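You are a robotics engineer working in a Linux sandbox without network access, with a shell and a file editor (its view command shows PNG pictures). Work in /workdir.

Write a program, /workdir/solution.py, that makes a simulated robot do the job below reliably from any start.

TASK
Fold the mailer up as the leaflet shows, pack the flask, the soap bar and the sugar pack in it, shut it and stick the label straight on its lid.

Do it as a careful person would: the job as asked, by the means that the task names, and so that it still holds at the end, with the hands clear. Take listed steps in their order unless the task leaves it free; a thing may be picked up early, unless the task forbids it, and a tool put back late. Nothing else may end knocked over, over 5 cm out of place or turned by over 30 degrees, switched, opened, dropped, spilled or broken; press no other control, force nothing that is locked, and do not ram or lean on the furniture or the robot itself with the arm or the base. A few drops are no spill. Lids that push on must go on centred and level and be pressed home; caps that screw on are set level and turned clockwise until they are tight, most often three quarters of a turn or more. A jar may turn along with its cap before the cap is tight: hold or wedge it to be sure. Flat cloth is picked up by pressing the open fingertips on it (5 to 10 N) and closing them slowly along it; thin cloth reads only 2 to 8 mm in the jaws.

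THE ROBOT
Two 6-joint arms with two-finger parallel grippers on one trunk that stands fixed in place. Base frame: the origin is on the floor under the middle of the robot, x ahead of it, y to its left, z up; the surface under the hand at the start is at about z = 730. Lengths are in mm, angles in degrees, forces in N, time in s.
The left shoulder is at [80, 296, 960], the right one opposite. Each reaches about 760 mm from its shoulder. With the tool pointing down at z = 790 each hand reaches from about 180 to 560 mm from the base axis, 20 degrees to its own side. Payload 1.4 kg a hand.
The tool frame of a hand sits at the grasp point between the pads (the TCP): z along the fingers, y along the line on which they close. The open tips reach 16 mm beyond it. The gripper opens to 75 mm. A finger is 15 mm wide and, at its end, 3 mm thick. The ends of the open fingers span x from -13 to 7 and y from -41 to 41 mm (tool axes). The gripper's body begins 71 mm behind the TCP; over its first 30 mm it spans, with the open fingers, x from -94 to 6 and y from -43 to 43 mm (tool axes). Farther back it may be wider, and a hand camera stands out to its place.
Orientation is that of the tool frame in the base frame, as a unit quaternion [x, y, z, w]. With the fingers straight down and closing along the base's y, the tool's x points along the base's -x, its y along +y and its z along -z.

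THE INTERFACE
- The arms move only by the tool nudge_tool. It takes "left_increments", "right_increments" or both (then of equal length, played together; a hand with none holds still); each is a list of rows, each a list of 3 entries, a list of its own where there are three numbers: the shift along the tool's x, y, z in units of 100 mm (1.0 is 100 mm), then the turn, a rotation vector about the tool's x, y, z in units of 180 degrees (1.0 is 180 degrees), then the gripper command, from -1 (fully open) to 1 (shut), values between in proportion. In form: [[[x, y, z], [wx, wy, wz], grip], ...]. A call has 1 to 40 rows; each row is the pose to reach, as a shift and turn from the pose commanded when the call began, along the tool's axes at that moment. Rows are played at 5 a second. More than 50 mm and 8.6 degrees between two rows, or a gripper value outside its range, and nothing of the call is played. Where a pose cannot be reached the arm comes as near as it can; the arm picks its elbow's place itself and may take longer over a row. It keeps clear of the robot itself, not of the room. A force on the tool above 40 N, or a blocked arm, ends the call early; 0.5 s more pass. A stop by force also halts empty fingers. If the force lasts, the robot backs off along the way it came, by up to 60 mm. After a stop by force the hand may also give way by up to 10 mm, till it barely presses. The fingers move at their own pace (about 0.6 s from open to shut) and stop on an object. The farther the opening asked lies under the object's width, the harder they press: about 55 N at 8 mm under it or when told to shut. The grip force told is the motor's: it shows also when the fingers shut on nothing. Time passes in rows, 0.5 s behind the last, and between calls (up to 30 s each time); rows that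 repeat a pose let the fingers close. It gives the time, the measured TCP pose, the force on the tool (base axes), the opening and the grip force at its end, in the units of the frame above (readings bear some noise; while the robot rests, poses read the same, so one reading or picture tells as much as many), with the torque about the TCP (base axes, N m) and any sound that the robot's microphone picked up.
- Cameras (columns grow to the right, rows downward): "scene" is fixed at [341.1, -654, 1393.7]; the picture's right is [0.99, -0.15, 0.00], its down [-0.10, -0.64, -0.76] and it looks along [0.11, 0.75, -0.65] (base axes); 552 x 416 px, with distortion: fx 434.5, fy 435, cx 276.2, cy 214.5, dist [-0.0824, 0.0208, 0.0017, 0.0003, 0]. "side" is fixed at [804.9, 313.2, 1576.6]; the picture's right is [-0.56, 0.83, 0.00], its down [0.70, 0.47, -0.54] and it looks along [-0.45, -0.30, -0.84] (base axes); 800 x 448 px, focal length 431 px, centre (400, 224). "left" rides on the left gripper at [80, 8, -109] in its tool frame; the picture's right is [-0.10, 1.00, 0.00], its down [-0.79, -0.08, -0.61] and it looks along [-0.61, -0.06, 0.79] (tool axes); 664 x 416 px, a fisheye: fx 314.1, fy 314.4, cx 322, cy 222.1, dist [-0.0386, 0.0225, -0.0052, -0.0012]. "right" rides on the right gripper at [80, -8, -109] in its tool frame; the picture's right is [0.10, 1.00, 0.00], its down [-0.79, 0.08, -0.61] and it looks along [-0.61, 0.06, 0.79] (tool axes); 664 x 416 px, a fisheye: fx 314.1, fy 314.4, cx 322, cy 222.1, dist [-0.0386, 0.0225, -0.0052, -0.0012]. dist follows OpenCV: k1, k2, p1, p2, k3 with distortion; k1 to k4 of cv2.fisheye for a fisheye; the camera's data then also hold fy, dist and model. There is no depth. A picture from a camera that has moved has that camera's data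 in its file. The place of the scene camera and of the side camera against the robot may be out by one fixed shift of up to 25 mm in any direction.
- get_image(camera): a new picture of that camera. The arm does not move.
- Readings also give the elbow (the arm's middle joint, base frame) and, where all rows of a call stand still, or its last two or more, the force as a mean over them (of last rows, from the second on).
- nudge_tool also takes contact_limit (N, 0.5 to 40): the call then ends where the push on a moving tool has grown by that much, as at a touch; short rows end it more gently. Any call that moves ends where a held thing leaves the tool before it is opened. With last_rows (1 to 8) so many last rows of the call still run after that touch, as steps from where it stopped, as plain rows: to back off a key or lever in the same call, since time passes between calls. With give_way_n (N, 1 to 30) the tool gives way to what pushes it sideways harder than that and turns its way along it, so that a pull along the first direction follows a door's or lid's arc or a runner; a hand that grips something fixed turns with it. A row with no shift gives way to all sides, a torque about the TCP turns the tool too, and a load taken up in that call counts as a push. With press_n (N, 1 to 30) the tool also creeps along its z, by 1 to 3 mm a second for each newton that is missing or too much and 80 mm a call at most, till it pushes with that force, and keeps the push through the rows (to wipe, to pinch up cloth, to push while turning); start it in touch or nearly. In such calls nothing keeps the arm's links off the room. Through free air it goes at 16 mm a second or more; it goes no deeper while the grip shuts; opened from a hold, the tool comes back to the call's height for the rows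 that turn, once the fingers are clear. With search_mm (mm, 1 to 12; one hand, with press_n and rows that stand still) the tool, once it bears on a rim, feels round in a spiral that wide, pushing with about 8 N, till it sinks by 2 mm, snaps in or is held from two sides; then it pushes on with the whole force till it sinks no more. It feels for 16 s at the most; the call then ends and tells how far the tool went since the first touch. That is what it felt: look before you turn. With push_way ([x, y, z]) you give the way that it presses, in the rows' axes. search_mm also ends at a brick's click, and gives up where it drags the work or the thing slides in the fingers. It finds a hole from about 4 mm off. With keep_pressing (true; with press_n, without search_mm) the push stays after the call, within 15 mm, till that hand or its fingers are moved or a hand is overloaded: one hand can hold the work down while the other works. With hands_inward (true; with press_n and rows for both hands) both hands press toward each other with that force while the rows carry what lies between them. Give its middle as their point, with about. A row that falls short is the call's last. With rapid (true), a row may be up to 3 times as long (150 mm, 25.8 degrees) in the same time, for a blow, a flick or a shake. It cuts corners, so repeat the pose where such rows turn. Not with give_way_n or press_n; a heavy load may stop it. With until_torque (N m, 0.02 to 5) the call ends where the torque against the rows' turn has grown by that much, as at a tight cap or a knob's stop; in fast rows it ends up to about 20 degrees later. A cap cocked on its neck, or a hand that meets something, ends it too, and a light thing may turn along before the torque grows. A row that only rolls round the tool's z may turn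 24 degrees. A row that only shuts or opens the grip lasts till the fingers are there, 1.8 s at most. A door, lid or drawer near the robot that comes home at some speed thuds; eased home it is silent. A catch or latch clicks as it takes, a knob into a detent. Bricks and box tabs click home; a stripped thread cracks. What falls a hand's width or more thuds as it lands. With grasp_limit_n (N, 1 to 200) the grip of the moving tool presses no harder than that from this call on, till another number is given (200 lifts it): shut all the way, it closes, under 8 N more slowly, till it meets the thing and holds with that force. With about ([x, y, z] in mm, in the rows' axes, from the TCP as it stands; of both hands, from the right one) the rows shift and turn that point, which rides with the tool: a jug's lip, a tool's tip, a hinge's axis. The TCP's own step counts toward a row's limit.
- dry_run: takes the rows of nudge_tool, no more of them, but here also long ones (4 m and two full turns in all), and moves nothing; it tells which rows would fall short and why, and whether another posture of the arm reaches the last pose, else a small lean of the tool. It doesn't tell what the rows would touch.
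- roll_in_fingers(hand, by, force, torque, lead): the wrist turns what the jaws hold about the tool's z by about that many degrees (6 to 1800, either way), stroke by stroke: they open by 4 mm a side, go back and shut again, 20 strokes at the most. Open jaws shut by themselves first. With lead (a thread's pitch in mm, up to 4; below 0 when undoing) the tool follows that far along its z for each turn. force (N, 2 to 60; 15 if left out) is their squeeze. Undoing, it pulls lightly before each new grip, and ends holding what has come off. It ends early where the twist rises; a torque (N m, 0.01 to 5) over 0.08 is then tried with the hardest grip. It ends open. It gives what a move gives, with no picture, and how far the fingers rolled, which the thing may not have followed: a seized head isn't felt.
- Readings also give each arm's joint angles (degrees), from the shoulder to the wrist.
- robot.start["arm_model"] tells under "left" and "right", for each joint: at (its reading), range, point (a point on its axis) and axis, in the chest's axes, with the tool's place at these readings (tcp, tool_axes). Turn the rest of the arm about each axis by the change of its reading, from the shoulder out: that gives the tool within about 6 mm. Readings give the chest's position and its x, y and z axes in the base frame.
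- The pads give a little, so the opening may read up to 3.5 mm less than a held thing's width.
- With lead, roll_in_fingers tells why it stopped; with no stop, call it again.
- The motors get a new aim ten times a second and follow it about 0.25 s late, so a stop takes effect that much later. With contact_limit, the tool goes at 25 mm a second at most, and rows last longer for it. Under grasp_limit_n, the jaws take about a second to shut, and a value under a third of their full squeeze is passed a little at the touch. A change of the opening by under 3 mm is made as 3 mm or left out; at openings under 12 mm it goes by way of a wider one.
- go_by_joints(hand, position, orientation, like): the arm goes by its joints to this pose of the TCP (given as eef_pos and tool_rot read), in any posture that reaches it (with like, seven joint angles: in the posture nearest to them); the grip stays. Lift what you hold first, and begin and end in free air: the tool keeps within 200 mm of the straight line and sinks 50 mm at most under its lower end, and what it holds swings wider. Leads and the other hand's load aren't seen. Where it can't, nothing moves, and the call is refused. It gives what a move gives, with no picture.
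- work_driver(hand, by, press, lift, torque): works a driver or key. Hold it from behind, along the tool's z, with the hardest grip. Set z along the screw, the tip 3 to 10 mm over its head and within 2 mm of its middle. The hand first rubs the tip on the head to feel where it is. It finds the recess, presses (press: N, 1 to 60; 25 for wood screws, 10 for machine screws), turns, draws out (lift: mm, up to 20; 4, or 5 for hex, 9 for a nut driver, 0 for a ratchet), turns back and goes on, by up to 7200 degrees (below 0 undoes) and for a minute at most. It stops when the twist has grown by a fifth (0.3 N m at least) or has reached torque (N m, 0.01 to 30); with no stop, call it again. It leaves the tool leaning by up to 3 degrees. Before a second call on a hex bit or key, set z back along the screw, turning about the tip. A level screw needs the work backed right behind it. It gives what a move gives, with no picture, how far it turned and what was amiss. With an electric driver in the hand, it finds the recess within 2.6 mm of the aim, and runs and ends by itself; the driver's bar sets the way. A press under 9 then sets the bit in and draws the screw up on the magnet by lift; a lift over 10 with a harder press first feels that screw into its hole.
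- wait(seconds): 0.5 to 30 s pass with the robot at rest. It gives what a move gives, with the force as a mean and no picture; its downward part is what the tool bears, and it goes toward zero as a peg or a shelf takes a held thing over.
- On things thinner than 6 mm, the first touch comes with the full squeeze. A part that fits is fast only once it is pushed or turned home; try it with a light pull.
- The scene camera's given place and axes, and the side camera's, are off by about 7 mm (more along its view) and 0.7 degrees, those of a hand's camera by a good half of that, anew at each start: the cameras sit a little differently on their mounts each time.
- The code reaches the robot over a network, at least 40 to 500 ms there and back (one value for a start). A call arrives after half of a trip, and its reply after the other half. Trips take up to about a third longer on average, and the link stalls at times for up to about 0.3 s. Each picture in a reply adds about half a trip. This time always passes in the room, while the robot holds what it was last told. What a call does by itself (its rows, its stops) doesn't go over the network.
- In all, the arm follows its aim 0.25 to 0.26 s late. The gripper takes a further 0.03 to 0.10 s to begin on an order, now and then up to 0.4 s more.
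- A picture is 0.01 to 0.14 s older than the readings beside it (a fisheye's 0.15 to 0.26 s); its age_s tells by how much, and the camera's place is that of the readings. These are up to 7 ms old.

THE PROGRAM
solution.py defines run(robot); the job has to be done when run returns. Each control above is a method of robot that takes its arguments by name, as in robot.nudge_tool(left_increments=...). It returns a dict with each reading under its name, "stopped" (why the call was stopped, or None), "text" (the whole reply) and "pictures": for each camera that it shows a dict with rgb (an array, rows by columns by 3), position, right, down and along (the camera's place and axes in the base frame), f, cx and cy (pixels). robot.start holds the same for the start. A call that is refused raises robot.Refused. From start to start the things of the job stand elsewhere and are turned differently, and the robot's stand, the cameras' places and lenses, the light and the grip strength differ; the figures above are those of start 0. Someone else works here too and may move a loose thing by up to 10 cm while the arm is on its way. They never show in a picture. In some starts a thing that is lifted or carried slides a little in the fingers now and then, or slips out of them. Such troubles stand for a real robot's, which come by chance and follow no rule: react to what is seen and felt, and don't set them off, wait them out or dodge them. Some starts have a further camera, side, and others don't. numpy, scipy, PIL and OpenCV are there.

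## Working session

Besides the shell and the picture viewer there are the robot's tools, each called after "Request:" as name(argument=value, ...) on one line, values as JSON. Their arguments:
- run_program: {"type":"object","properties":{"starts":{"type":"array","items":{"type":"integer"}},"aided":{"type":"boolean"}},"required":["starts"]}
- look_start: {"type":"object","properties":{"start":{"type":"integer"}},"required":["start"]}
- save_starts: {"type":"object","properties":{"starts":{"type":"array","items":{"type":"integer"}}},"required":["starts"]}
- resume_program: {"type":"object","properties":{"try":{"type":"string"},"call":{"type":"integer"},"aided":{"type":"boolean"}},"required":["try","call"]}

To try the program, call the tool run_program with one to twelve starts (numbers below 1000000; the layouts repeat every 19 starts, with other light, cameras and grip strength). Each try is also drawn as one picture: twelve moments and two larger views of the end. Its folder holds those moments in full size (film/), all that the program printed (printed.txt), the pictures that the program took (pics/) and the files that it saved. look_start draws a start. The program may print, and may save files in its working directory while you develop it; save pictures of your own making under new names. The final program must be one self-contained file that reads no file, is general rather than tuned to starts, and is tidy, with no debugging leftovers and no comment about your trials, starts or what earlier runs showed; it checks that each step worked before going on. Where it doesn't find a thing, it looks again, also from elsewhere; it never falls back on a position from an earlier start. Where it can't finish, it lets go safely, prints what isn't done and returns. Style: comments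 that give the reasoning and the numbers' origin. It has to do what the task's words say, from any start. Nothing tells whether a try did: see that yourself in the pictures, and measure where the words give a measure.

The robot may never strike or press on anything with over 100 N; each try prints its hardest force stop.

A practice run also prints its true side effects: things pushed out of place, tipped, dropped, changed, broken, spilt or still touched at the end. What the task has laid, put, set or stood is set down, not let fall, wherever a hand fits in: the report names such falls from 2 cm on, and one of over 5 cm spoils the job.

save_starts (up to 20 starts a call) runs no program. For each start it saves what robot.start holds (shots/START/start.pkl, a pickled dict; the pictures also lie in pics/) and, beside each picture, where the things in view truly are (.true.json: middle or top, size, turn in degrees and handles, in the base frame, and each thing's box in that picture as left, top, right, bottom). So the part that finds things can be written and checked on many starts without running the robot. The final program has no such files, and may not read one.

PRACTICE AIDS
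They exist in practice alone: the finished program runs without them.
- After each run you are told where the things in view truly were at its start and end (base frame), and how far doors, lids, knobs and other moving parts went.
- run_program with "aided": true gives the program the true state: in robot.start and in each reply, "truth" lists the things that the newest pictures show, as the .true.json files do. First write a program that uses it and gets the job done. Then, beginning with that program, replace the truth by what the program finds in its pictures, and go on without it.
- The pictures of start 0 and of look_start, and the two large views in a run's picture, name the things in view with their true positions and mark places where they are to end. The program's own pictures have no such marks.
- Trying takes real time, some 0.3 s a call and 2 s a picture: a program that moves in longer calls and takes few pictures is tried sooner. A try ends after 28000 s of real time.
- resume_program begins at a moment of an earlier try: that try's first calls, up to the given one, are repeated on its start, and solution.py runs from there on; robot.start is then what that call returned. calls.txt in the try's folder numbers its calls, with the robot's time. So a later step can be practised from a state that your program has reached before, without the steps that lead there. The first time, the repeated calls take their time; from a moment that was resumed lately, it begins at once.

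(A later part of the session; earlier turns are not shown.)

```bash
cd /workdir && for n in $(seq 0 18); do echo "== $n $(tail -1 /tmp/mock/$n.txt)"; grep -E "Trouble|GIVEN" /tmp/mock/$n.txt | cut -c1-150 | awk '{k=$0; sub(/^\[[0-9]*\] /,"",k)} !s[k]++' | head -4; done; cat src/dev.py exp/common.py tools/mock.py
```

```text
== 0 mock ok, calls 672, 31 s
== 1 mock ok, calls 694, 41 s
== 2 mock ok, calls 740, 49 s
== 3 mock ok, calls 718, 40 s
== 4 mock ok, calls 696, 41 s
== 5 mock ok, calls 686, 48 s
== 6 mock ok, calls 714, 45 s
== 7 mock ok, calls 716, 44 s
== 8 mock ok, calls 819, 58 s
== 9 mock ok, calls 515, 54 s
[485] Trouble with locking the sides: no hand can get at the right ridge
[515] GIVEN UP 12
== 10 mock ok, calls 706, 46 s
== 11 mock ok, calls 779, 54 s
== 12 mock ok, calls 683, 38 s
== 13 mock ok, calls 774, 63 s
[368] Trouble with raising the back wall and rolling the left side: no hand can get at the left back ear
== 14 mock ok, calls 713, 42 s
== 15 mock ok, calls 98, 3 s
[59] Trouble with creasing a back ear: no hand can get at a free place for the sugar pack
[98] GIVEN UP 2
== 16 mock ok, calls 719, 52 s
== 17 mock ok, calls 684, 41 s
== 18 mock ok, calls 366, 46 s
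[312] Trouble with creasing the right end: no hand can get at a free place for the soap bar
[340] Trouble with creasing the right end: no hand can get at a free place for the flask
[366] GIVEN UP 9

import pickle, json, time, base64, zlib, traceback
np.set_printoptions(precision=2, suppress=True, linewidth=200)
class Dev:
    """development wrapper: logs all calls"""
    def __init__(s, robot):
        Dev.it = s; s.r = robot; s.start = robot.start; s.Refused = robot.Refused; s.n = N0; s.txt = open('log.txt', 'w'); s.bot = None; s.strict = False; s.verbose = False
        s.log = [('start', {}, robot.start, {})]; s.truth = {}; s.note(robot.start)
    def note(s, r):
        s.fresh = []
        for t in r.get('truth') or []:
            s.truth[t['name']] = t; s.fresh.append(t['name'])
        for n in list(s.fresh):
            w = 'mailer ' + n.split()[-2] + ' wall' if n.endswith(' ear') else None
            if w and w not in s.fresh and np.hypot(*s.truth[n]['axis'][:2]) < 0.5:
                a = s.truth[n]['axis']; y = np.radians(s.truth['mailer']['yaw']); out = np.array([-np.sin(y), np.cos(y)]) * (1 if 'back' in n else -1)
                s.truth[w] = dict(now=float(np.degrees(np.arctan2(abs(a[2]), np.sign(a[2]) * out @ a[:2])))); s.fresh.append(w)
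    def say(s, *a):
        s.txt.write(' '.join(map(str, (f'[{s.n}]', *a))) + '\n'); s.txt.flush()
    def angles(s):
        m = s.truth.get('mailer', {})
        return f"M{m.get('centre')} {m.get('yaw')} t{m.get('tilt')} " + ' '.join(f"{''.join(w[0] for w in n.split()[1:])}={s.truth[n]['now']:.1f}" for n in sorted(s.fresh) if abs(s.truth[n].get('now', 0)) > 0.25)
    def __getattr__(s, name):
        f = getattr(s.r, name)
        def call(**kw):
            r = f(**kw); s.n += 1; s.note(r)
            ex = {}
            if s.bot: ex = {h: dict(told=a.told.copy(), goal=a.goal.copy(), q=a.q.copy(), way=a.way.copy()) for h, a in s.bot.arms.items()}; ex['x'] = s.bot.tracker.x.copy()
            s.log.append((name, kw, r, ex))
            odd = [l for l in r['text'].split('\n') if l and not l.startswith(('time', 'left_', 'right_', 'chest', 'taken', 'stops so far')) and 'joints allow' not in l]
            if odd or r['stopped']: s.say('ODD', [o[:70] for o in odd])
            if s.strict and name != 'dry_run' and ('out of reach' in r['text'] or r['stopped'] and 'contact_limit' not in kw): raise RuntimeError('stop')
            if r.get('time', 0) > globals().get('CAP', 1e9): raise RuntimeError('time cap')
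            return r
        return call
    def state(s):
        b = s.bot
        def plain(o):
            if type(o).__module__ == Bot.__module__ and not isinstance(o, (Dev, Picture)):
                return ('OBJ', type(o).__name__, {k: plain(v) for k, v in o.__dict__.items() if k not in ('robot', 'reply', 'bot') and not (isinstance(o, Tracker) and k == 'arms')})
            if isinstance(o, dict): return {k: plain(v) for k, v in o.items()}
            if isinstance(o, (Picture, Dev)): return None
            return o
        return pickle.dumps((s.n, plain(b)))
    def mark(s, name):
        open(f'mark_{name}.pkl', 'wb').write(s.state()); s.say('MARK', name)
    def restore(s):
        def build(o):
            if isinstance(o, tuple) and len(o) == 3 and isinstance(o[0], str) and o[0] == 'OBJ':
                x = object.__new__(globals()[o[1]]); x.__dict__.update({k: build(v) for k, v in o[2].items()}); return x
            if isinstance(o, dict): return {k: build(v) for k, v in o.items()}
            return o
        b = build(pickle.loads(zlib.decompress(base64.b64decode(STATE)))[1]); b.tracker.arms = b.arms; b.robot = s; s.bot = b; b.reply = s.start
        return b
    def save(s):
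        def small(r):
            if not r.get('pictures'): return r
            return {**r, 'pictures': {k: {**p, 'rgb': cv2.imencode('.jpg', np.uint8(p['rgb'])[..., ::-1], [cv2.IMWRITE_JPEG_QUALITY, 93, cv2.IMWRITE_JPEG_SAMPLING_FACTOR, cv2.IMWRITE_JPEG_SAMPLING_FACTOR_444])[1].tobytes()} for k, p in r['pictures'].items()}}
        L = [(n, kw, small(r), {k: v.astype(np.float64)[np.triu_indices(len(v))] if k == 'P' else v for k, v in ex.items()}) for n, kw, r, ex in s.log]
        for k in range(0, len(L), 300): pickle.dump(L[k:k + 300], open(f'log{k // 300}.pkl', 'wb'))

def run(robot):
    d = Dev(robot)
    try:
        experiment(d)
    except Exception:
        t = [l[:150] for l in traceback.format_exc().split("\n") if l.strip(" ~^")]; d.say("\n".join(t[3:5] + t[-3:]))
    finally:
        d.save()
        if d.bot: d.mark('end')

TRUE = {'mailer front wall': 'front', 'mailer back wall': 'back', 'mailer lid': 'lid', 'mailer tuck flap': 'tuck'}
for _s in HANDS: TRUE.update({f'mailer {_s} {a}': f'{_s} {c}' for a, c in (('inner wall', 'inner'), ('outer wall', 'outer'), ('wall top', 'top'), ('front ear', 'front ear'), ('back ear', 'back ear'), ('lid wing', 'wing'))})
MOCK = globals().get('MOCK', False)
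def now(d): return {TRUE[k]: v['now'] for k, v in d.truth.items() if k in TRUE}
def where(b, h, point=TIP): return apply(inv(b.tracker.M) @ b.arms[h].true_pose(), point).round(1)
def tips(b, h): w = b.arms[h].width / 2; return f"{where(b, h, [0, -w, 16])}{where(b, h, [0, w, 16])} f{b.arms[h].squeeze}"
def aided_look(b, *names, moved=0, changed=None, spread=8, otherwise=None):
    d = b.robot; tr = b.tracker; ps = [b.picture(name) for name in names]
    tr.loosen(moved, changed or {}, spread)
    for k in range(len(names)): d.log[-1 - k][3].update(P=tr.P.astype(np.float64), x0=tr.x.copy(), changed=changed, moved=moved, spread=spread, otherwise=otherwise, true=now(d), fresh=list(d.fresh), names=names)
    if not MOCK and d.helped:
        for k, v in now(d).items(): tr.expect(tr.block['mailer'][6 + CREASES.index(k)], v, 0.3)
    n = [tr.update(ps, changed or (), otherwise)]
    if otherwise and not MOCK: d.say('either', tr.counts)
    wrong = ' '.join(f"{short(k)}{tr.angles[k]:.0f}/{v:.0f}" for k, v in now(d).items() if abs(tr.angles[k] - v) > 5)
    m = d.truth.get('mailer'); off = np.r_[tr.M[:2, 3] - m['centre'][:2], wrap(yaw(tr.M) - m['yaw'])] if m else np.zeros(3)
    jump = np.abs(off - getattr(d, 'off', 0)).max() > 3 if 'off' in d.__dict__ else True
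    if not MOCK and (changed or d.verbose or not all(n) or jump or wrong != d.__dict__.get('wrong')):
        d.say('look', ''.join(x[0] for x in names), *n, f'off{off.round()}' if jump else '', *[f'{short(k)}~{v:.0f}' for k, v in list((changed or {}).items())[:4]], f'WRONG {wrong}' if wrong and wrong != d.__dict__.get('wrong') else '', d.angles())
    if not MOCK and d.rescue:
        seen = {t['name'] for l in d.log[-len(names):] for t in l[2].get('truth') or []} | set(d.fresh)
        for k in seen & set(TRUE):
            v = d.truth[k]['now']
            if abs(tr.angles[TRUE[k]] - v) > 14: d.say('RESCUE', short(TRUE[k])); tr.expect(tr.block['mailer'][6 + CREASES.index(TRUE[k])], v, 2)
    d.wrong = wrong
    if jump: d.off = off
    return sum(n)
def short(k): return ''.join(w[0] for w in k.split()) if ' ' in k else k[:2]
def aid(helped=False):
    Dev.helped = helped; Dev.rescue = globals().get('RESCUE', False)
    find0 = find
    def found(picture, looks, T, reach, ground=WOOD):
        s, T = find0(picture, looks, T, reach, ground); d = Dev.it
        n = [k for k, v in LOOKS.items() if v[-1] == looks[-1]][0]; t = d.truth.get(n)
        if t and not MOCK: d.say('find', n[:4], f'{s:.2f}', np.r_[T[:2, 3] - t['centre'][:2] - d.off[:2], wrap(yaw(T) - t['yaw'])].round())
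        return s, T
    globals()['find'] = found
    Bot.glance = aided_look
    choose, go = Folder.choose, Bot.go
    def chosen(b, options, rating, what):
        o = choose(b, options, rating, what); s = f"{what[4:]} {' '.join(str(x) if np.isscalar(x) else str(np.round(x[:2, 3] if np.ndim(x) == 2 else x)) for x in o)}"
        if what != 'a view' and s != b.robot.__dict__.get('chosen'): b.robot.say(s, round(rating(*o), 1))
        b.robot.chosen = s; return o
    site0 = Job.best_site
    def sited(b, *a):
        S = site0(b, *a); b.robot.say('site', *S[:2, 3].round().astype(int), round(yaw(S))); return S
    Job.best_site = sited
    def went(b, h, *a, **k):
        go(b, h, *a, **k); d = b.robot
        if d.verbose: d.say(h[0], tips(b, h), d.angles())
    Folder.choose, Bot.go = chosen, went
def whole(d, last=99, first=None):
    """the job from its start or from a saved state on"""
    aid(); b = d.bot = d.restore() if STATE else Job(d)
    globals()['print'] = d.say
    for k in range(getattr(b, 'stage', 0) if first is None else first, min(len(STAGES), last + 1)):
        t = time.process_time(); b.stage = k
        if not b.attempt(*STAGES[k]): d.say('GIVEN UP', k); break
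        b.stage = k + 1; open(f'mark_{k}.pkl', 'wb').write(d.state())
        d.say('DONE', k, STAGES[k][1], f'{time.process_time() - t:.0f}s', *([f"{n[:4]}{np.r_[x.T[:2, 3] - (d.truth[n]['centre'][:2] + d.off[:2] if n in d.truth and n in LOOKS else 0), yaw(x.T) - (d.truth[n]['yaw'] if n in d.truth and n in LOOKS else 0)].round()}" for n, x in b.things.items()] if k == 1 and not MOCK else []))
    else:
        if last > 50: b.withdraw()
    return b
"""kinematic dry run of solution.py: prints reach failures and clearance violations"""
import os,sys,pickle,glob,time,json,numpy as np
n=sys.argv[1] if len(sys.argv)>1 else 12
os.makedirs(f'/tmp/mock/{n}',exist_ok=True); os.chdir(f'/tmp/mock/{n}')
g={'__name__':'sol','MOCK':True}; exec(compile(open(os.environ.get('SOL','/workdir/solution.py')).read(),'solution.py','exec'),g)
n=sys.argv[1] if len(sys.argv)>1 else 12
st=pickle.load(open(f'/workdir/shots/{n}/start.pkl','rb'))
st['truth']=[t for f in glob.glob(f'/workdir/shots/{n}/pics/*.true.json') for t in json.load(open(f))['things']]
class R:
    start=st; Refused=ZeroDivisionError
    def reply(s):
        r={k:v for k,v in st.items() if k not in('pictures','arm_model','truth')}; r['text']=''
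        for h,a in s.d.bot.arms.items():
            r[h+'_joint angles']=np.insert(a.goal,2,0); r[h+'_grip_width']=a.opening
        return r
    def nudge_tool(s,**k): return s.reply()
    def wait(s,**k): return s.reply()
    def go_by_joints(s,**k): return s.reply()
    def get_image(s,camera): return dict(text='',stopped=None,pictures={camera:st['pictures'][camera]})
g['Tracker'].observe=lambda s,p,*a,**k:(setattr(p,'fit',(999,999,0,np.zeros(6))),999)[1]
g['Tracker'].search=lambda s,p,c:None
g['square_up']=lambda p,T:T
g['find']=lambda p,looks,T,*a:(0.9,T)
g['match']=lambda p,looks,T,*a:(0.9,T)
TT={t['name']:t for t in st['truth']}
def tp(k,z=0): return g['pose']([*TT[k]['centre'][:2],730+z],g['rot']('z',TT[k]['yaw']))
g['find_anywhere']=lambda ps,k,m:(0.9,tp(k,-g['BOUNDS'][k][0][2]))
g['find_blank']=lambda p:(0.9,tp('mailer'))
FOOT={0:727,1:671,2:679,3:685,4:747,5:673,6:670,7:676,8:612,9:625,10:727,11:651,12:670,13:625,14:696,15:636,16:642,17:691,18:670}
g['match']=lambda p,looks,T,*a:(0.9,g['pose']([FOOT[int(n)],T[1,3],730],T[:3,:3]) if looks is g['LEAFLET_FOOT'] else T)
g['draw_arm']=lambda *a:None
_init=g['Tracker'].__init__
def init(s,arms):
    _init(s,arms); rng=np.random.default_rng(int(n)+100*int(os.environ.get('SEED',0)))
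    for h in arms: s.x[s.block[h]]=rng.normal(0,g['ARM_SPREAD'])*0.8
    s.adopt(s.x,s.P)
g['Tracker'].__init__=init
_check=g['Bot'].check
g['Bot'].check=lambda s,c,t:_check(s,c or 'no hand' not in t,t)
_prise=g['Folder'].fold_flat
g['Folder'].fold_flat=lambda s,name,least,peak:g['Rehearsal'].fold_flat(s,name,least,peak)
follow=g['Bot'].follow
def line():
    import inspect
    return [f'{f.function}:{f.lineno}' for f in inspect.stack() if f.filename=='solution.py' and f.function not in('go','went','creep')][:2]
def checked(s,hand,joints,openings,**k):
    a=s.arms[hand]; lag=a.lag.copy(); follow(s,hand,joints,openings,**k); o=s.posture(g['other'](hand)); worst={}
    for i in list(range(0,len(joints),4))+[-1]:
        read=g['balls'](a,joints[i]+a.push,openings[i]); true=g['placed'](a,joints[i],openings[i])[1]; x=true[2*len(g['ROUGH_FINGER']):]
        v={'arms':g['distance'](true,o[1])-15,'guard':g['distance'](read,o[0])-35,'plat':np.min(np.maximum(read[:,0]-168,read[:,2]-900)-read[:,3]),'table':np.min(x[:,2]-x[:,3])-738+9*bool(len(a.load)),'joint':a.leeway(joints[i])}
        for kk,x in v.items(): worst[kk]=min(worst.get(kk,1e9),x)
    bad={kk:round(x) for kk,x in worst.items() if x<-3}
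    if bad: d.say('BAD',hand,line(),bad)
g['Bot'].follow=checked
r=R(); d=g['Dev'](r); r.d=d; t=time.time()
try: g['experiment'](d); msg=f"mock ok, calls {d.n-g['N0']}, {time.time()-t:.0f} s"
except Exception:
    import traceback; msg='\n'.join([l[:170] for l in traceback.format_exc().split('\n') if '~' not in l and '^' not in l][-8:])
d.txt.flush(); print(*[l[:170] for l in open('log.txt').read().split('\n') if l and 'look' not in l and 'MARK' not in l and '] l [' not in l and '] r [' not in l],msg,sep='\n')
```

```bash
cd /workdir && cat src/shape.py src/arm.py
```

```text
# ---------------------------------------------------------------- the room that an arm takes

def lattice(corners, step):
    """Points all over the skin of the solid whose eight corners are given, as a 2 x 2 x 2 array."""
    corners = np.reshape(corners, (2, 2, 2, 3)).astype(float)
    counts = [int(np.linalg.norm(np.diff(corners, axis=k), axis=-1).max() / step) + 2 for k in range(3)]
    u, v, w = [np.c_[1 - t, t] for t in (np.linspace(0, 1, n) for n in counts)]
    points = np.einsum('ai,bj,ck,ijkd->abcd', u, v, w, corners)
    skin = np.ones(counts, bool)
    skin[1:-1, 1:-1, 1:-1] = False
    return points[skin]


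def slab(a, b, step):
    """The solid between two rectangles, each given as z, x from, x to, y from, y to."""
    return lattice([[x, y, z] for z, x0, x1, y0, y1 in (a, b) for x in (x0, x1) for y in (y0, y1)], step)


def finger(step):
    """One finger with its pad at y = 0 (tool axes); measured in the hands' pictures of each other."""
    sections = ((16, -6, 6, 0, 2.5), (-2, -20, 6, 0, 5.5), (-36, -55, 7, 0, 19), (-55, -90, 7, 0, 27))
    return np.vstack([slab(a, b, step * k) for a, b, k in zip(sections, sections[1:], (1, 1.6, 2.2))])


def both(points, opening):
    return np.vstack([(points + [0, opening / 2, 0]) * [1, side, 1] for side in (-1, 1)])


FINGER, ROUGH_FINGER = finger(2.5), finger(9)
PALM = slab((-60, -94, 6, -40, 40), (-85, -94, 6, -43, 43), 18)
PLATFORM = 168, 900         # the robot keeps its arms ahead of or above these, for its own stand
GUARD = 35                  # and it keeps them this far apart


def rod(a, b, radius):
    n = int(np.linalg.norm(np.subtract(a, b)) / max(radius * 0.7, 8)) + 2
    return np.linspace([*a, radius], [*b, radius], n)


def balls(arm, q, opening):
    """The arm as balls (x, y, z, radius), fingers first, where its motors read it to be."""
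    tool, p, axes = arm.chain(q)
    eye = arm.lens[:3, 3]
    hand = np.vstack([np.pad(np.vstack([both(ROUGH_FINGER, opening), PALM, arm.load]), ((0, 0), (0, 1))),
                      rod([-44, 0, -100], [-44, 0, -170], 30), rod([-20, 0, -125], eye + [0, 0, -14], 6),
                      rod(eye + [5, 0, -7], eye + [8, 0, -11], 16)])
    hand[:, :3] = apply(tool, hand[:, :3])
    wrist = apply(tool, [-44, 0, -166])
    along = unit(p[3] - p[2])
    knuckle = p[2] + 55 * along + 50 * np.cross(along, axes[2])       # the forearm is cranked upwards
    return np.vstack([hand, rod(wrist, p[4] + unit(p[4] - wrist) * 8, 42), rod(p[4], p[3], 34),
                      rod(p[3], knuckle, 38), rod(knuckle, p[2], 42)])


def placed(arm, q, opening, T=None):
    """The arm's balls where the motors read them, and where they truly are."""
    read = balls(arm, q, opening)
    T = arm.true_pose(q, 0) if T is None else T
    return read, np.c_[apply(T @ inv(arm.read_pose(q)), read[:, :3]), read[:, 3]]


def draw_arm(mask, picture, arm):
    """Mark the pixels in which an arm may stand."""
    T = arm.true_pose()
    for part in (*np.split(both(ROUGH_FINGER, arm.width), 2), PALM, PALM * [1, 1.25, 1.2] + [6, 0, 0]):
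        uv, ok = picture.project(apply(T, part))
        if ok.any():
            hull = cv2.convexHull(np.int32(uv))
            cv2.fillPoly(mask, [hull], 1)
            cv2.polylines(mask, [hull], True, 1, 14 if picture.name == arm.hand else 6)
    links = placed(arm, arm.q, 0)[1][2 * len(ROUGH_FINGER) + len(PALM) + len(arm.load):]
    links = np.vstack([links, rod(*arm.chain(arm.q)[1][1:3], 42)])
    uv, _ = picture.project(links[:, :3])
    for centre, (*point, radius) in zip(uv, np.c_[apply(inv(picture.T), links[:, :3]), links[:, 3]]):
        if point[2] > radius:
            cv2.circle(mask, np.int32(centre).tolist(), int(picture.f[0] * radius / np.linalg.norm(point)) + 2, 1, -1)


def distance(a, b):
    """The least gap between two sets of balls, up to 60 mm."""
    a, b = [one[np.all((one > two.min(0) - 150) & (one < two.max(0) + 150), 1)] for one, two in ((a, b), (b, a))]
    return (cdist(a[:, :3], b[:, :3]) - a[:, 3:] - b[:, 3]).min(initial=60)


class Block:
    """Something that stands on the table: a pose, and its lowest and highest corner in that frame."""

    def __init__(self, T, bounds):
        self.T, (self.low, self.high) = T, np.array(bounds, float)

    def skin(self):
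        (x0, y0, z0), (x1, y1, z1) = self.low, self.high
        return slab((z0, x0, x1, y0, y1), (z1, x0, x1, y0, y1), 15)

    def distance(self, points):
        points = apply(inv(self.T), points)
        beyond = np.maximum(points - self.high, self.low - points)
        return np.linalg.norm(np.maximum(beyond, 0), axis=-1) + np.minimum(beyond.max(-1), 0)


def make_grids(step=9):
    grids = {}
    for k, (name, panel) in enumerate(PANELS.items()):
        low, high = panel.outline.min(0), panel.outline.max(0)
        grid = np.mgrid[low[0] + 2:high[0]:step, low[1] + 2:high[1]:step].reshape(2, -1).T
        grid = np.vstack([grid[inside(panel.outline, grid)], EDGE_AT[EDGE_PANEL == k]])
        grids[name] = np.c_[grid, np.full(len(grid), CARD / 2)]
    return grids


GRIDS = make_grids()


def card_points(M, angles, names=PANELS):
    poses = panel_poses(M, angles)
    return np.vstack([apply(poses[name], GRIDS[name]) for name in names])


# ---------------------------------------------------------------- the arms

# What lies between a motor reading and the true pose of hand and camera: name, number of values,
# their spread. The task gives "some millimetres and mostly 2 to 6 degrees" for their sum.
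ARM_ERRORS = (('zero', 6, (1.5, 1.5, 1.5, 3, 3, 3)),     # joint zeros, degrees
              ('gain', 6, 0.7),                          # degrees per radian of travel
              ('sag', 6, (0.01, 0.05, 0.1, 0.6, 0.6, 0.01)),   # degrees per N m of gravity
              ('play', 6, 0.07),                         # degrees behind the motor, beyond 0.1
              ('foot', 6, (6, 6, 4, 0.8, 0.8, 0.01)),    # the arm's mount on the trunk
              ('links', 4, 1.2),                         # mm
              ('mount', 6, (3, 3, 4, 0.4, 0.4, 0.4)))    # the camera on the hand
STIFFNESS = np.array([80, 80, 80, 10, 10, 10])            # N m per radian, from force against lag
STRAIGHT = np.array([0, 0, 90, 0, 90, 0.0])               # upper arm upright, the rest pointing ahead
ARM_SPREAD = np.concatenate([np.broadcast_to(s, n) for _, n, s in ARM_ERRORS])
ARM_SPLIT = np.cumsum([n for _, n, _ in ARM_ERRORS])[:-1]


class Arm:
    """Kinematics of one arm, and what it was last told and last read."""
    USED = [0, 1, 3, 4, 5, 6]       # the model's third joint is a dummy

    def __init__(self, start, hand):
        self.hand = hand
        model = start['arm_model'][hand]
        chest = np.array(start['chest position'], float)
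        self.at = np.array(model['at'])[self.USED]
        self.range = np.array(model['range'])[self.USED]
        self.point = np.array(model['point'])[self.USED] + chest
        self.axis = unit(np.array(model['axis'])[self.USED])
        self.home = pose(model['tcp'] + chest, Rotation.from_matrix(np.array(model['tool_axes']).T).as_matrix())
        self.lens = inv(self.home) @ Picture(hand, start['pictures'][hand]).given
        self.errors = np.zeros(len(ARM_SPREAD))
        self.q = self.at.copy()             # motor readings
        self.told = self.at.copy()          # the command, as joint angles
        self.adrift = True                  # the command is only roughly known
        self.goal = self.at.copy()          # where the last move was meant to end
        self.way = np.zeros(6)              # which way each joint last ran
        # How far each joint stays behind its command, running backwards and forwards (degrees).
        self.lag = np.array([[0.45, 1.55, 1.05, 0.75, 0.78, 0.7], [0.45, 1.25, 0.75, 0.75, 0.78, 0.7]])
        self.opening = self.width = 75.0
        self.squeeze = 0.0
        self.push = np.zeros(6)             # the part of the command that only makes force
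        self.load = np.zeros((0, 3))        # points of what the hand carries, in the tool frame
        self.straight = self.chain(STRAIGHT)

    def chain(self, q):
        T = np.eye(4)
        points, axes = np.empty((6, 3)), np.empty((6, 3))
        for j in range(6):
            points[j] = T[:3, :3] @ self.point[j] + T[:3, 3]
            axes[j] = T[:3, :3] @ self.axis[j]
            T = T @ turn_about(self.point[j], self.axis[j], q[j] - self.at[j])
        return T @ self.home, points, axes

    def read_pose(self, q):
        """The pose that the robot itself reckons for these joint angles."""
        return self.chain(q)[0]

    def true_pose(self, q=None, way=None, errors=None):
        q = self.q if q is None else q
        way = self.way if way is None else way
        zero, gain, sag, play, foot, links, _ = np.split(self.errors if errors is None else errors, ARM_SPLIT)
        T, p, a = self.chain(q)
        # Rough link weights (N) are enough: they only shape the sag, whose size is fitted.
        weights = np.array([0, 12, 10, 4.5, 4, 7.5])
        centres = np.array([p[0], (p[1] + p[2]) / 2, (p[2] + p[3]) / 2, p[4], p[5], apply(T, [-38, 0, -100])])
        arms = (np.cumsum((weights[:, None] * centres)[::-1], 0)[::-1] - np.cumsum(weights[::-1])[::-1, None] * p) / 1000
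        torque = arms[:, 0] * a[:, 1] - arms[:, 1] * a[:, 0]
        T, p, a = self.chain(q + zero + gain * np.radians(q - self.at) + sag * torque - (0.1 + play) * way)
        T[:3, 3] += links[:3] @ unit(p[2:5] - p[1:4]) + links[3] * a[1]
        return pose(p[0]) @ twist(foot) @ pose(-p[0]) @ T

    def camera(self, q=None, way=None, errors=None):
        errors = self.errors if errors is None else errors
        return self.true_pose(q, way, errors) @ self.lens @ twist(errors[-6:])

    def give(self, q, force, point):
        """How far the command has to lie beyond q (degrees) for this point of the tool to exert this force."""
        T, p, a = self.chain(q)
        return np.degrees(np.cross(a, apply(T, point) - p) @ force / 1000 / STIFFNESS)

    def inverse(self, T):
        """Joint angles of the faultless arm for pose T, in closed form: a turning base, three
        parallel joints, and two wrist joints whose axes cross."""
        T0, p, a = self.straight
        wrist = np.array([p[4, 0], p[4, 1], p[5, 2]])
        w = apply(T, apply(inv(T0), wrist)) - p[0]
        bearing = np.degrees(np.arctan2(w[1], w[0]))
        R = rot('z', -bearing) @ T[:3, :3] @ T0[:3, :3].T
        dip, swing = np.arctan2(-R[2, 0], R[0, 0]), np.arcsin(np.clip(R[1, 0], -1, 1))
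        roll = np.arctan2(-R[1, 2], R[1, 1])
        # In the arm's plane, as complex numbers: forwards is real, upwards imaginary.
        upper, fore, last = [complex(d[0], d[2]) for d in (p[2] - p[1], p[3] - p[2], wrist - p[3])]
        to = complex(np.hypot(w[0], w[1]) - (p[1, 0] - p[0, 0]), w[2] - (p[1, 2] - p[0, 2])) - last * np.exp(-1j * dip)
        cosine = (abs(to) ** 2 - abs(upper) ** 2 - abs(fore) ** 2) / (2 * abs(upper * fore))
        bend = np.arccos(np.clip(cosine, -1, 1)) - np.clip(3 * (cosine - 1), 0, 1)      # out of reach: the elbow bends back
        elbow = bend - np.angle(upper / fore)
        shoulder = np.angle((upper + fore * np.exp(-1j * elbow)) / to)
        q = np.degrees([np.radians(bearing) * a[0, 2], shoulder, elbow, dip - shoulder - elbow, swing * a[4, 2], roll * a[5, 0]])
        return wrap(q) + STRAIGHT

    def solve(self, T, rounds=3):
        """Motor angles that truly give pose T; they may lie beyond the joints' ranges."""
        wanted = self.inverse(T)
        q = wanted - self.errors[:6]
        for _ in range(max(rounds, int(q[2] < 50)) if self.leeway(q) > -10 else 0):      # a stretched elbow magnifies small errors
            q = q + wrap(wanted - self.inverse(self.true_pose(q, 0)))
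        return q

    def leeway(self, q):
        """Degrees to the nearest joint limit, less the friction lead; the elbow is straight at 14."""
        return min((q - self.range[:, 0]).min() - 2, (self.range[:, 1] - q).min() - 2, q[2] - 24)

    def take_reading(self, reply):
        q = np.array(reply[self.hand + '_joint angles'], float)[self.USED]
        self.way = np.clip(self.way + (q - self.q) / 0.15, -1, 1)
        self.q = q
        self.width = reply[self.hand + '_grip_width']
        self.squeeze = reply[self.hand + '_grip_force']
        self.force = np.array(reply[self.hand + '_force'], float)
```

```bash
cd /workdir && sed -n '/DONE 9/,/DONE 11/p' /tmp/mock/13.txt | cut -c1-130 | awk '{k=$0; sub(/^\[[0-9]*\] /,"",k)} !s[k]++' | head -30; cat tools/ed.py; cat tools/sites.py
```

```text
[347] DONE 9 crease_end 5s
[347] site 413 -77 -81
[347] front wall left 65 34 1
[360] right back ear 5 90 0.2
[368] Trouble with raising the back wall and rolling the left side: no hand can get at the left back ear
[371] BAD right ['let_go:1371', 'withdraw:2270'] {'plat': -22}
[372] BAD right ['travel:1154', 'park:1169'] {'plat': -11}
[381] site 378 -67 -90
[381] front wall left 65 34 1.0
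[394] right back ear -10 90 -0.1
[403] left back ear 46 90 0.1
[414] right back ear 35 -0.0
[425] left side 30 -5 0.8
[449] BAD right ['draw_down:1527', 'close_side:1590'] {'plat': -31}
[466] DONE 10 fold_body 28s
[466] site 388 63 -87
[466] front wall left 30 34 1
[478] rolled left side 5 25 30 1
[485] right side 30 -5 0.8
[503] BAD right ['press_tabs:1567', 'seat:1575'] {'plat': -7}
[510] DONE 11 fold_right_side 2s
def sub(f,a,b,n=1):
    f=f if '/' in f else f'/workdir/src/{f}.py'
    s=open(f).read(); assert s.count(a)==n or (n==0 and a in s),(f,a,s.count(a)); open(f,'w').write(s.replace(a,b))
def put(f,start,end,new):
    """replace from `start` up to (not including) `end` (None: the file's end)"""
    f=f if '/' in f else f'/workdir/src/{f}.py'
    s=open(f).read(); assert s.count(start)==1,(start,s.count(start)); a=s.index(start); b=len(s) if end is None else s.index(end,a+1); open(f,'w').write(s[:a]+new+s[b:])
"""the sites that the rehearsal picks in each layout, with what stays tight"""
import sys,time; sys.path.insert(0,'/workdir/tools')
from lib import *
from multiprocessing import Pool
FOOT={0:727,1:671,2:679,3:685,4:747,5:673,6:670,7:676,8:612,9:625,10:727,11:651,12:670,13:625,14:696,15:636,16:642,17:691,18:670}
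class R:
    start=pickle.load(open('/workdir/shots/12/start.pkl','rb'))
class F(Rehearsal):
    def choose(s,options,rating,what):
        o=super().choose(options,rating,what); sc=rating(*o)
        if sc<LIM:
            hand,keys,beside,cards,but=s.last; res=[]
            for i,(k,c) in enumerate(zip(keys,cards or [None]*len(keys))):
                a=s.arms[hand]; q=a.solve(k[0],0); read,true=s.posture(hand,*k); free=true[2*len(ROUGH_FINGER):]
                j=np.minimum(q-a.range[:,0],a.range[:,1]-q).argmin(); pl=np.maximum(read[:,0]-168,read[:,2]-900)-read[:,3]
                v={f'j{j}={q[j]:.0f}' if q[2]>30 else 'reach':(a.leeway(q)-1.5)*1.5,f'plat{apply(inv(k[0]),true[pl.argmin(),:3]).round().astype(int).tolist()}':pl.min(),'table':np.min(free[:,2]-free[:,3])-738}
                if beside is not None: v.update(guard=distance(read,beside[0])-35)
                if c is not None: v['card']=np.min(c.query(free[:,:3])[0]-free[:,3]-4)
                for n,t in s.things.items():
                    if n not in but: v[n[:5]]=np.min(t.distance(true[:,:3])-true[:,3]-8)
                res+=[(x,f'k{i}:{n} {x:.0f}') for n,x in v.items()]
            s.notes.append(f'{what[4:]}{[x for x in o if np.isscalar(x)]} {min(res)[1]}')
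        elif what=='the label': s.notes.append(str(o))
        return o
    def rate(s,hand,keys,beside=None,cards=None,but=()):
        s.last=hand,keys,beside,cards,but; return super().rate(hand,keys,beside,cards,but)
LIM=float(os.environ.get('LIM',0))
def one(n):
    T=layout(n); b=Job(R()); b.tracker.put(tpose(T['mailer'])); t=time.time(); out=f'{n}:'
    for k in BOUNDS: b.things[k]=Block(tpose(T[k])@pose([0,0,-BOUNDS[k][0][2]]),BOUNDS[k])
    b.things['leaflet']=Block(pose([FOOT[n],b.tracker.M[1,3],TABLE],rot('z',-90)@rot('x',55)),((-250,0,-150),(250,325,0)))
    for i,(_,stage,*args) in enumerate(STAGES[:int(os.environ.get('LAST',99))+1]):
        if stage not in AT_A_SITE+('raise_first_ear',): continue
        S=b.best_site(stage,*args) if stage in AT_A_SITE else b.tracker.M; f=F(b,1e9); f.notes=[]; getattr(f,stage)(*[S]*(stage in AT_A_SITE),*args)
        if gap(S,b.tracker.M)[0]+gap(S,b.tracker.M)[1]>1: out+=f' {i}>({S[0,3]:.0f},{S[1,3]:.0f},{yaw(S):.0f})'
        if f.clearance(S)<8: out+=f' clear{f.clearance(S):.0f}'
        for k in ITEMS:
            if k in b.things and b.things[k].distance(b.work_area([S])).min()<22: out+=' move '+k[:2]; b.things[k].T=pose([0,300,0])@b.things[k].T
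        if f.notes: out+=f' [{i} '+'; '.join(dict.fromkeys(f.notes))+']'
        b.arms,b.tracker=f.arms,f.tracker
        if stage=='load': del b.things[args[0]]
    return out+f' {time.time()-t:.0f}s'
if __name__=='__main__':
    with Pool(2) as p:
        for r in p.imap(one,eval(sys.argv[1])): print(r,flush=True)
```

```bash
cd /workdir && cat /tmp/mock/{0,1,2,3,4,5,6,7,8,10,11,12,13,14,16,17}.txt | grep BAD | sed -E 's/^\[[0-9]+\] //; s/:[0-9]+//g; s/ -[0-9]+//g' | sort | uniq -c | sort -rn | head -30; for n in 0 1 2 3 4 5 6 7 8 10 11 12 13 14 16 17; do echo $n $(sed -n '/DONE 9/,/DONE 11/p' /tmp/mock/$n.txt | grep site | cut -d' ' -f3-); done
```

```text
     18 BAD left ['press_tabs', 'seat'] {'plat':}
     10 BAD right ['draw_down', 'close_side'] {'plat':}
      6 BAD right ['press_tabs', 'seat'] {'plat':}
      5 BAD left ['prise', 'fold_flat'] {'plat':}
      4 BAD left ['let_go', 'hold_back_ear'] {'plat':}
      3 BAD right ['travel', 'approach'] {'plat':}
      2 BAD right ['prise', 'fold_flat'] {'plat':}
      2 BAD left ['travel', 'approach'] {'plat':}
      2 BAD left ['let_go', 'close_side'] {'plat':}
      1 BAD right ['travel', 'park'] {'plat':}
      1 BAD right ['roll', 'close_side'] {'plat':}
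      1 BAD right ['let_go', 'withdraw'] {'plat':}
      1 BAD right ['let_go', 'raise_back'] {'plat':}
      1 BAD left ['roll', 'close_side'] {'plat':}
0 371 5 -94 391 5 -94
1 389 -13 -94 399 -13 -94
2 386 27 -100 386 107 -97
3 379 -58 -84 379 -58 -78
4 380 -102 -85 380 -92 -79
5 380 -69 -91 380 1 -82
6 394 -88 -90 404 -8 -90
7 401 -43 -83 401 17 -83
8 416 80 -91 416 120 -91
10 398 53 -91 418 53 -100
11 390 16 -91 550 16 -79
12 393 -11 -93 393 -11 -93
13 413 -77 -81 378 -67 -90 388 63 -87
14 393 25 -98 393 25 -98
16 397 -44 -82 397 -4 -79
17 372 -2 -92 372 118 -80
```

```bash
cd /workdir && cp -r src old/src_ctx13a && cat > /tmp/e.py <<'EOF'
import sys; sys.path.insert(0,'/workdir/tools')
from ed import *
sub('pack',"""        # So far the arms reach, and the table is sure to.
        goals = [(T,) for T in goals if min(x, 290) <= T[0, 3] < 570 and 130 < T[1, 3] * np.sign(y) < max(abs(y), 430)]""",
"""        goals = [(T,) for T in goals if min(x - 5, 290) < T[0, 3] < 570 and 130 < T[1, 3] * np.sign(y) < self.aside]      # within reach""")
sub('pack',"""    held = None ""","""    aside = 430         # mm to either side within which the table is sure to bear an item
    held = None """)
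sub('job',"""        self.survey(list(LOOKS))
""","""        self.survey(list(LOOKS))
        self.aside = max(self.aside, *[abs(self.things[name].T[1, 3]) + 70 for name in ITEMS])
""")
sub('job',"""        self.want += max(0.55 - score, 0) ** 2
""","""        self.want += max(0.55 - score, 0) ** 2 + 6 * max(-0.1 - score, 0)
""")
put('fold',"    def draw_down(self, side, Y, pitch):","    # ------------------------------------------------------------ rolling",'''    def draw_down(self, side, Y):
        """Take an ear's end higher up and push it down to the floor, which draws its wall upright."""
        (pitch,), _ = self.best([(35,), (30,), (25,), (20,), (15,)], lambda pitch: self.rate(
            side, [(self.side_pose(side, Y, 19, pitch), 26, TIP)], self.posture(other(side)), [self.card()]))
        self.go(side, self.arms[side].true_pose())
        self.go(side, self.here(side), self.side_pose(side, Y, 26, pitch), opening=[26, 26], speed=8)
        self.go(side, self.here(side), opening=[0], speed=10, grasp_limit_n=25, hold=4)
        self.go(side, self.side_pose(side, Y, 19, pitch), push=-16 * UP, hold=6)

''')
sub('fold',"""        self.let_go(other(side), 30, 90)
        return pitch
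""","""        self.let_go(other(side), 30)
""")
sub('fold',"def close_side(self, side, pitch=None):","def close_side(self, side):")
sub('fold',"a holder that has the back ear, at this pitch, then draws","a holder that has the other side's ears then draws")
sub('fold',"if pitch and self.clicks < clicks:","if self.clicks < clicks and self.tracker.angles[holder + ' outer'] < 75:")
sub('fold',"self.draw_down(holder, Y, pitch)","self.draw_down(holder, Y)")
sub('job',"self.close_side('left', self.hold_back_ear('right'))","self.hold_back_ear('right')\n            self.close_side('left')")
put('fold',"    def press_home(self, side):","    # ------------------------------------------------------------ the lid",'''    def press_home(self, side):
        """Press on a rolled side's ridge with the shut fingers."""
        def place(R, Z=66):
            return self.at([SIDES[side] * 99, -4, Z], R)

        def rating(hand, R):
            return self.rate(hand, [(place(R), 0, TIP), (place(R, 120), 0)], cards=[self.card()] * 2)

        hand, R = self.choose([(hand, rot('x', lean) @ upright(bearing, pitch)) for pitch in (0, 20) for hand in (side, other(side))
                               for lean in (8, 15) for bearing in (0, 180)], rating, f'the {side} ridge')
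        self.park(other(hand))
        self.approach(hand, lambda: place(R, 120), 0)
        self.creep(hand, place(R), 36 * UP)
        self.press_tabs(hand, (8, 12, 16, 20, 25, 30), min(self.clicks + 2, 4))
        self.go(hand, place(R, 120))

''')
sub('job',"""                self.park(other(side))
                self.press_home(side)""","""                self.press_home(side)""")
EOF
python3 /tmp/e.py; grep -n "def upright" -A6 src/base.py; cat src/base.py | sed -n 1,30p; grep -n "def place(slant, ear, angle)" -A1 src/fold.py
```

```text
99:def upright(bearing, pitch=0.0, lean=0.0):
100-    """A hand's orientation. Its camera side points to this bearing (0 is x) and is
101-    lowered by pitch; lean then tips the whole hand about that bearing, to the right as seen along it."""
102-    return rot('z', bearing) @ rot('x', lean) @ rot('y', pitch) @ np.diag([1.0, -1.0, -1.0])
import contextlib
import copy
import re

import cv2
import numpy as np
from scipy.ndimage import gaussian_filter1d
from scipy.optimize import least_squares
from scipy.spatial import cKDTree
from scipy.spatial.distance import cdist
from scipy.spatial.transform import Rotation

HANDS = ('left', 'right')
TABLE = 730.0
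TIP = np.array([0, 0, 16.0])           # between the fingers' ends, in the tool frame
DOWN = np.diag([-1.0, 1.0, -1.0])      # tool pointing down, camera towards the robot


class Failure(Exception):
    """A step could not be done or did not hold."""


# ---------------------------------------------------------------- geometry

def from_rotvec(w):
    return cv2.Rodrigues(np.asarray(w, float))[0]


def rotvec(R):
    return Rotation.from_matrix(R).as_rotvec()
271:            def place(slant, ear, angle):
272-                return self.pinch_pose(name, (s * 138, 86), 90 + s * (90 + slant), s, {name: ear, 'back': angle})
```

```bash
cd /workdir && cat > /tmp/e.py <<'EOF'
import sys; sys.path.insert(0,'/workdir/tools')
from ed import *
sub('fold',"""[(hand, rot('x', lean) @ upright(bearing, pitch)) for pitch in (0, 20) for hand in (side, other(side))
""","""[(hand, rot('x', lean) @ upright(bearing)) for hand in (side, other(side))
""")
sub('fold',"def let_go(self, hand, opening=35, back=65):","def let_go(self, hand, opening=35, back=65, up=0):")
sub('fold',"self.go(hand, T @ pose([0, 0, -back]))","self.go(hand, pose(up * UP) @ T @ pose([0, 0, -back]))")
sub('fold',"self.let_go(other(side), 30)\n","self.let_go(other(side), 30, 40, 40)\n")
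sub('fold',"self.let_go(side, 30, 90)","self.let_go(side, 30, 40, 45)")
sub('fold',"self.let_go(other(hand), 25)","self.let_go(other(hand), 25, 45, 25)")
sub('job',"self.let_go('right', 30, 90)","self.let_go('right', 30, 40, 50)")
sub('/workdir/exp/common.py',"str(np.round(x[:2, 3] if np.ndim(x) == 2 else x))","str(np.round(x[:2, -1] if np.ndim(x) == 2 else x, 1))")
EOF
python3 /tmp/e.py; python3 tools/build.py all; time tools/mocks.sh 9 13 15 18 8 11 2 16 0 3; N=8 tools/mocksum.sh 9 13 15 18 8 11 2 16 0 3
```

```text
== 9 mock ok, calls 760, 67 s slides 0
[235] BAD right ['prise:1317', 'fold_flat:2369'] {'plat': -14}
[236] BAD right ['prise:1320', 'fold_flat:2369'] {'plat': -11}
[377] left back ear 51 86 -0.2
[386] BAD right ['let_go:1371', 'raise_back:1489'] {'plat': -12}
== 13 mock ok, calls 748, 52 s slides 0
[377] BAD right ['let_go:1371', 'raise_back:1489'] {'plat': -10}
[380] BAD right ['travel:1154', 'approach:1160'] {'plat': -7}
[408] BAD left ['press_tabs:1568', 'seat:1576'] {'plat': -4}
[414] BAD right ['draw_down:1528', 'close_side:1591'] {'plat': -5}
[694] label 0 40 -40 -0.1
== 15 mock ok, calls 742, 71 s slides 0
[445] BAD left ['press_tabs:1568', 'seat:1576'] {'plat': -5}
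[446] BAD left ['press_tabs:1568', 'seat:1576'] {'plat': -15}
[447] BAD left ['press_tabs:1568', 'seat:1576'] {'plat': -26}
[572] BAD left ['take:1965', 'pack:2000'] {'plat': -3}
[573] BAD left ['take:1965', 'pack:2000'] {'plat': -4}
[712] Trouble with shutting the lid: no hand can get at the label
[742] GIVEN UP 18
== 18 mock ok, calls 759, 59 s slides 0
[417] BAD left ['press_tabs:1568', 'seat:1576'] {'plat': -5}
== 8 mock ok, calls 819, 60 s slides 0
[448] left back ear 51 86 -0.3
[457] BAD right ['let_go:1371', 'raise_back:1489'] {'plat': -17}
[460] BAD right ['travel:1154', 'approach:1160'] {'plat': -6}
== 11 mock ok, calls 735, 46 s slides 0
== 2 mock ok, calls 740, 49 s slides 0
[414] BAD right ['draw_down:1528', 'close_side:1591'] {'plat': -6}
[451] BAD right ['travel:1154', 'approach:1160'] {'plat': -9}
[453] BAD right ['roll:1555', 'close_side:1585'] {'plat': -5}
[468] BAD right ['press_tabs:1568', 'seat:1576'] {'plat': -11}
== 16 mock ok, calls 719, 52 s slides 0
[398] BAD left ['press_tabs:1568', 'seat:1576'] {'plat': -11}
== 0 mock ok, calls 672, 30 s slides 0
[350] BAD left ['press_tabs:1568', 'seat:1576'] {'plat': -13}
[356] BAD right ['draw_down:1528', 'close_side:1591'] {'plat': -5}
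[410] BAD right ['press_tabs:1568', 'seat:1576'] {'plat': -9}
== 3 mock ok, calls 718, 40 s slides 0
[229] BAD left ['prise:1317', 'fold_flat:2369'] {'plat': -7}
[230] BAD left ['prise:1320', 'fold_flat:2369'] {'plat': -4}
[371] BAD left ['travel:1154', 'approach:1160'] {'plat': -8}
[373] BAD left ['roll:1555', 'close_side:1585'] {'plat': -6}
[387] BAD left ['press_tabs:1568', 'seat:1576'] {'plat': -5}
[388] BAD left ['press_tabs:1568', 'seat:1576'] {'plat': -14}
real	4m35.997s
user	8m45.230s
sys	0m0.776s
```

```bash
cd /workdir && export OMP_NUM_THREADS=1; python3 tools/sites.py "[8,9,15,13]" 2>&1 | cut -c1-900; grep -E "site|label" /tmp/mock/15.txt | tail -12
```

```text
8: clear-1 clear-1 4>(256,-20,-100) 5>(296,-20,-109) move so 6>(286,40,-67) 7>(326,40,-52) 8>(306,30,-88) 9>(306,50,-88) move fl 10>(386,20,-88) [10 left back ear[51, 86] k2:plat[89, 9, -121] -9; right back ear[35] k1:card -0] 11>(386,100,-73) 16>(366,80,-79) [18 (0, 35, 0)] 35s
9: 3>(283,92,-91) 5>(303,82,-97) 6>(213,122,-61) 7>(313,92,-73) 8>(313,92,-85) 9>(313,142,-85) 10>(393,82,-88) [10 left back ear[46, 86] k2:card -0; right back ear[35] k1:card -0] 11>(403,212,-73) 13>(403,102,-73) 16>(423,102,-88) [16 right wing[180, 213, 1] k2:card -0] 17>(393,82,-85) [18 (0, 42, 0)] 59s
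15: move su move fl 4>(295,102,-84) 5>(315,82,-93) 6>(325,92,-90) 7>(325,72,-117) 8>(325,62,-99) 9>(325,82,-96) 10>(385,52,-90) [10 right back ear[35] k1:card -0] 11>(385,-98,-69) 16>(385,-58,-93) [18 label[180, 40, -40] k1:plat[35, -4, -124] -4] 41s
13: 6>(283,23,-66) move su 7>(323,23,-60) 8>(313,23,-84) 9>(313,23,-87) 10>(393,23,-87) [10 left back ear[51, 90] k1:card -1; right back ear[35] k1:card -0] 11>(403,63,-87) 18>(403,33,-75) [18 label[0, 40, -40] k2:card -1] 37s
[566] site 405 52 -63
[588] site 405 52 -63
[610] site 365 52 -78
[663] site 365 52 -78
[686] site 365 52 -78
[712] Trouble with shutting the lid: no hand can get at the label
[722] site 365 52 -78
[722] Trouble with shutting the lid: no hand can get at the label
[732] site 365 52 -78
[732] Trouble with shutting the lid: no hand can get at the label
[742] site 365 52 -78
[742] Trouble with shutting the lid: no hand can get at the label
```

```bash
cd /workdir && export OMP_NUM_THREADS=1; cat > /tmp/l.py <<'EOF'
import sys; sys.path.insert(0,'/workdir/tools')
from lib import *
class R: start=pickle.load(open('/workdir/shots/12/start.pkl','rb'))
print([(n,*np.round(layout(n)['label']['centre'][:2]).astype(int).tolist(),round(layout(n)['label']['yaw'])) for n in range(19)])
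for n in (15,13,8,9):
    T=layout(n); b=Job(R()); L=tpose(T['label'])@pose([0,0,-BOUNDS['label'][0][2]])
    print(n)
    for bearing in (0,180):
      for lean in (50,42,35,28,22):
        print(bearing,lean,[round(float(b.rate('right',[(pose(-18*L[:3,1])@L@b.label_grip(bearing,lean,p),20),(L@b.label_grip(bearing,lean,p),20)])),1) for p in (-40,-20,0,20,40)], end=' | ')
      print()
EOF
python3 /tmp/l.py
```

```text
--
8:- label 85x46 at z=805 overhangs front edge of dark feeder 120x118x75 at the right
--
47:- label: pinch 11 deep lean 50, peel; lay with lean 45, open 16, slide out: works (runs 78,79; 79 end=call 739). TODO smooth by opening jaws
[(0, 491, -295, -98), (1, 481, -375, -118), (2, 368, -313, -117), (3, 549, -324, -121), (4, 586, -353, -101), (5, 388, -403, -102), (6, 301, -401, -102), (7, 304, -356, -110), (8, 375, -287, -125), (9, 378, -180, -91), (10, 456, -204, -100), (11, 283, -303, -111), (12, 519, -341, -88), (13, 279, -311, -106), (14, 458, -243, -107), (15, 243, -300, -65), (16, 326, -383, -118), (17, 462, -276, -110), (18, 403, -198, -64)]
15
0 50 [-5.5, -4.8, -5.5, -5.2, -4.1] | 0 42 [-4.7, -4.7, -4.3, -6.2, -4.8] | 0 35 [-4.3, -4.6, -3.7, -6.0, -5.9] | 0 28 [-4.0, -4.0, -3.3, -4.7, -6.4] | 0 22 [-3.8, -3.6, -2.9, -3.7, -5.9] | 
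180 50 [-1.4, -3.1, -3.3, -3.9, -13.5] | 180 42 [-0.5, -1.9, -3.0, -3.6, -6.1] | 180 35 [-0.1, -1.5, -2.5, -2.9, -4.3] | 180 28 [0.3, -1.0, -1.7, -2.3, -4.1] | 180 22 [0.6, -0.6, -1.3, -2.0, -3.8] | 
13
0 50 [-0.5, -2.4, -2.3, -11.2, -3.0] | 0 42 [0.4, -1.4, -1.4, -1.8, -2.3] | 0 35 [1.0, -0.6, -0.6, -1.2, -1.6] | 0 28 [1.0, 0.0, -0.1, -0.5, -0.8] | 0 22 [1.0, 0.8, 0.4, -0.0, -0.3] | 
180 50 [-4.5, -3.5, -12.0, -4.2, -5.9] | 180 42 [-3.8, -2.9, -2.6, -2.9, -6.4] | 180 35 [-3.3, -2.2, -2.2, -2.1, -5.6] | 180 28 [-2.6, -1.4, -1.7, -1.4, -4.7] | 180 22 [-2.3, -0.8, -1.2, -0.9, -4.0] | 
8
0 50 [1.0, 1.0, 1.0, 0.4, -1.0] | 0 42 [1.0, 1.0, 1.0, 0.7, -0.6] | 0 35 [1.0, 1.0, 1.0, 1.0, -0.2] | 0 28 [1.0, 1.0, 1.0, 1.0, 0.3] | 0 22 [1.0, 1.0, 1.0, 1.0, 0.8] | 
180 50 [-2.3, -1.1, -2.5, -5.8, -4.9] | 180 42 [-0.5, -0.6, -2.4, -5.1, -5.9] | 180 35 [-0.2, -0.3, -2.2, -4.5, -6.4] | 180 28 [0.2, -0.2, -1.9, -4.0, -5.9] | 180 22 [0.6, -0.2, -1.7, -3.5, -5.3] | 
9
0 50 [1.0, 1.0, -0.0, -0.3, -0.4] | 0 42 [1.0, 1.0, 1.0, 0.5, 0.1] | 0 35 [1.0, 1.0, 1.0, 1.0, 0.7] | 0 28 [1.0, 1.0, 1.0, 1.0, 1.0] | 0 22 [1.0, 1.0, 1.0, 1.0, 1.0] | 
180 50 [0.1, -0.2, -0.1, -2.0, -5.8] | 180 42 [1.0, 0.3, 0.4, -1.8, -5.0] | 180 35 [1.0, 0.8, 0.4, -1.6, -4.4] | 180 28 [1.0, 1.0, 0.5, -1.4, -3.8] | 180 22 [1.0, 1.0, 0.5, -1.2, -3.4] | 
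```

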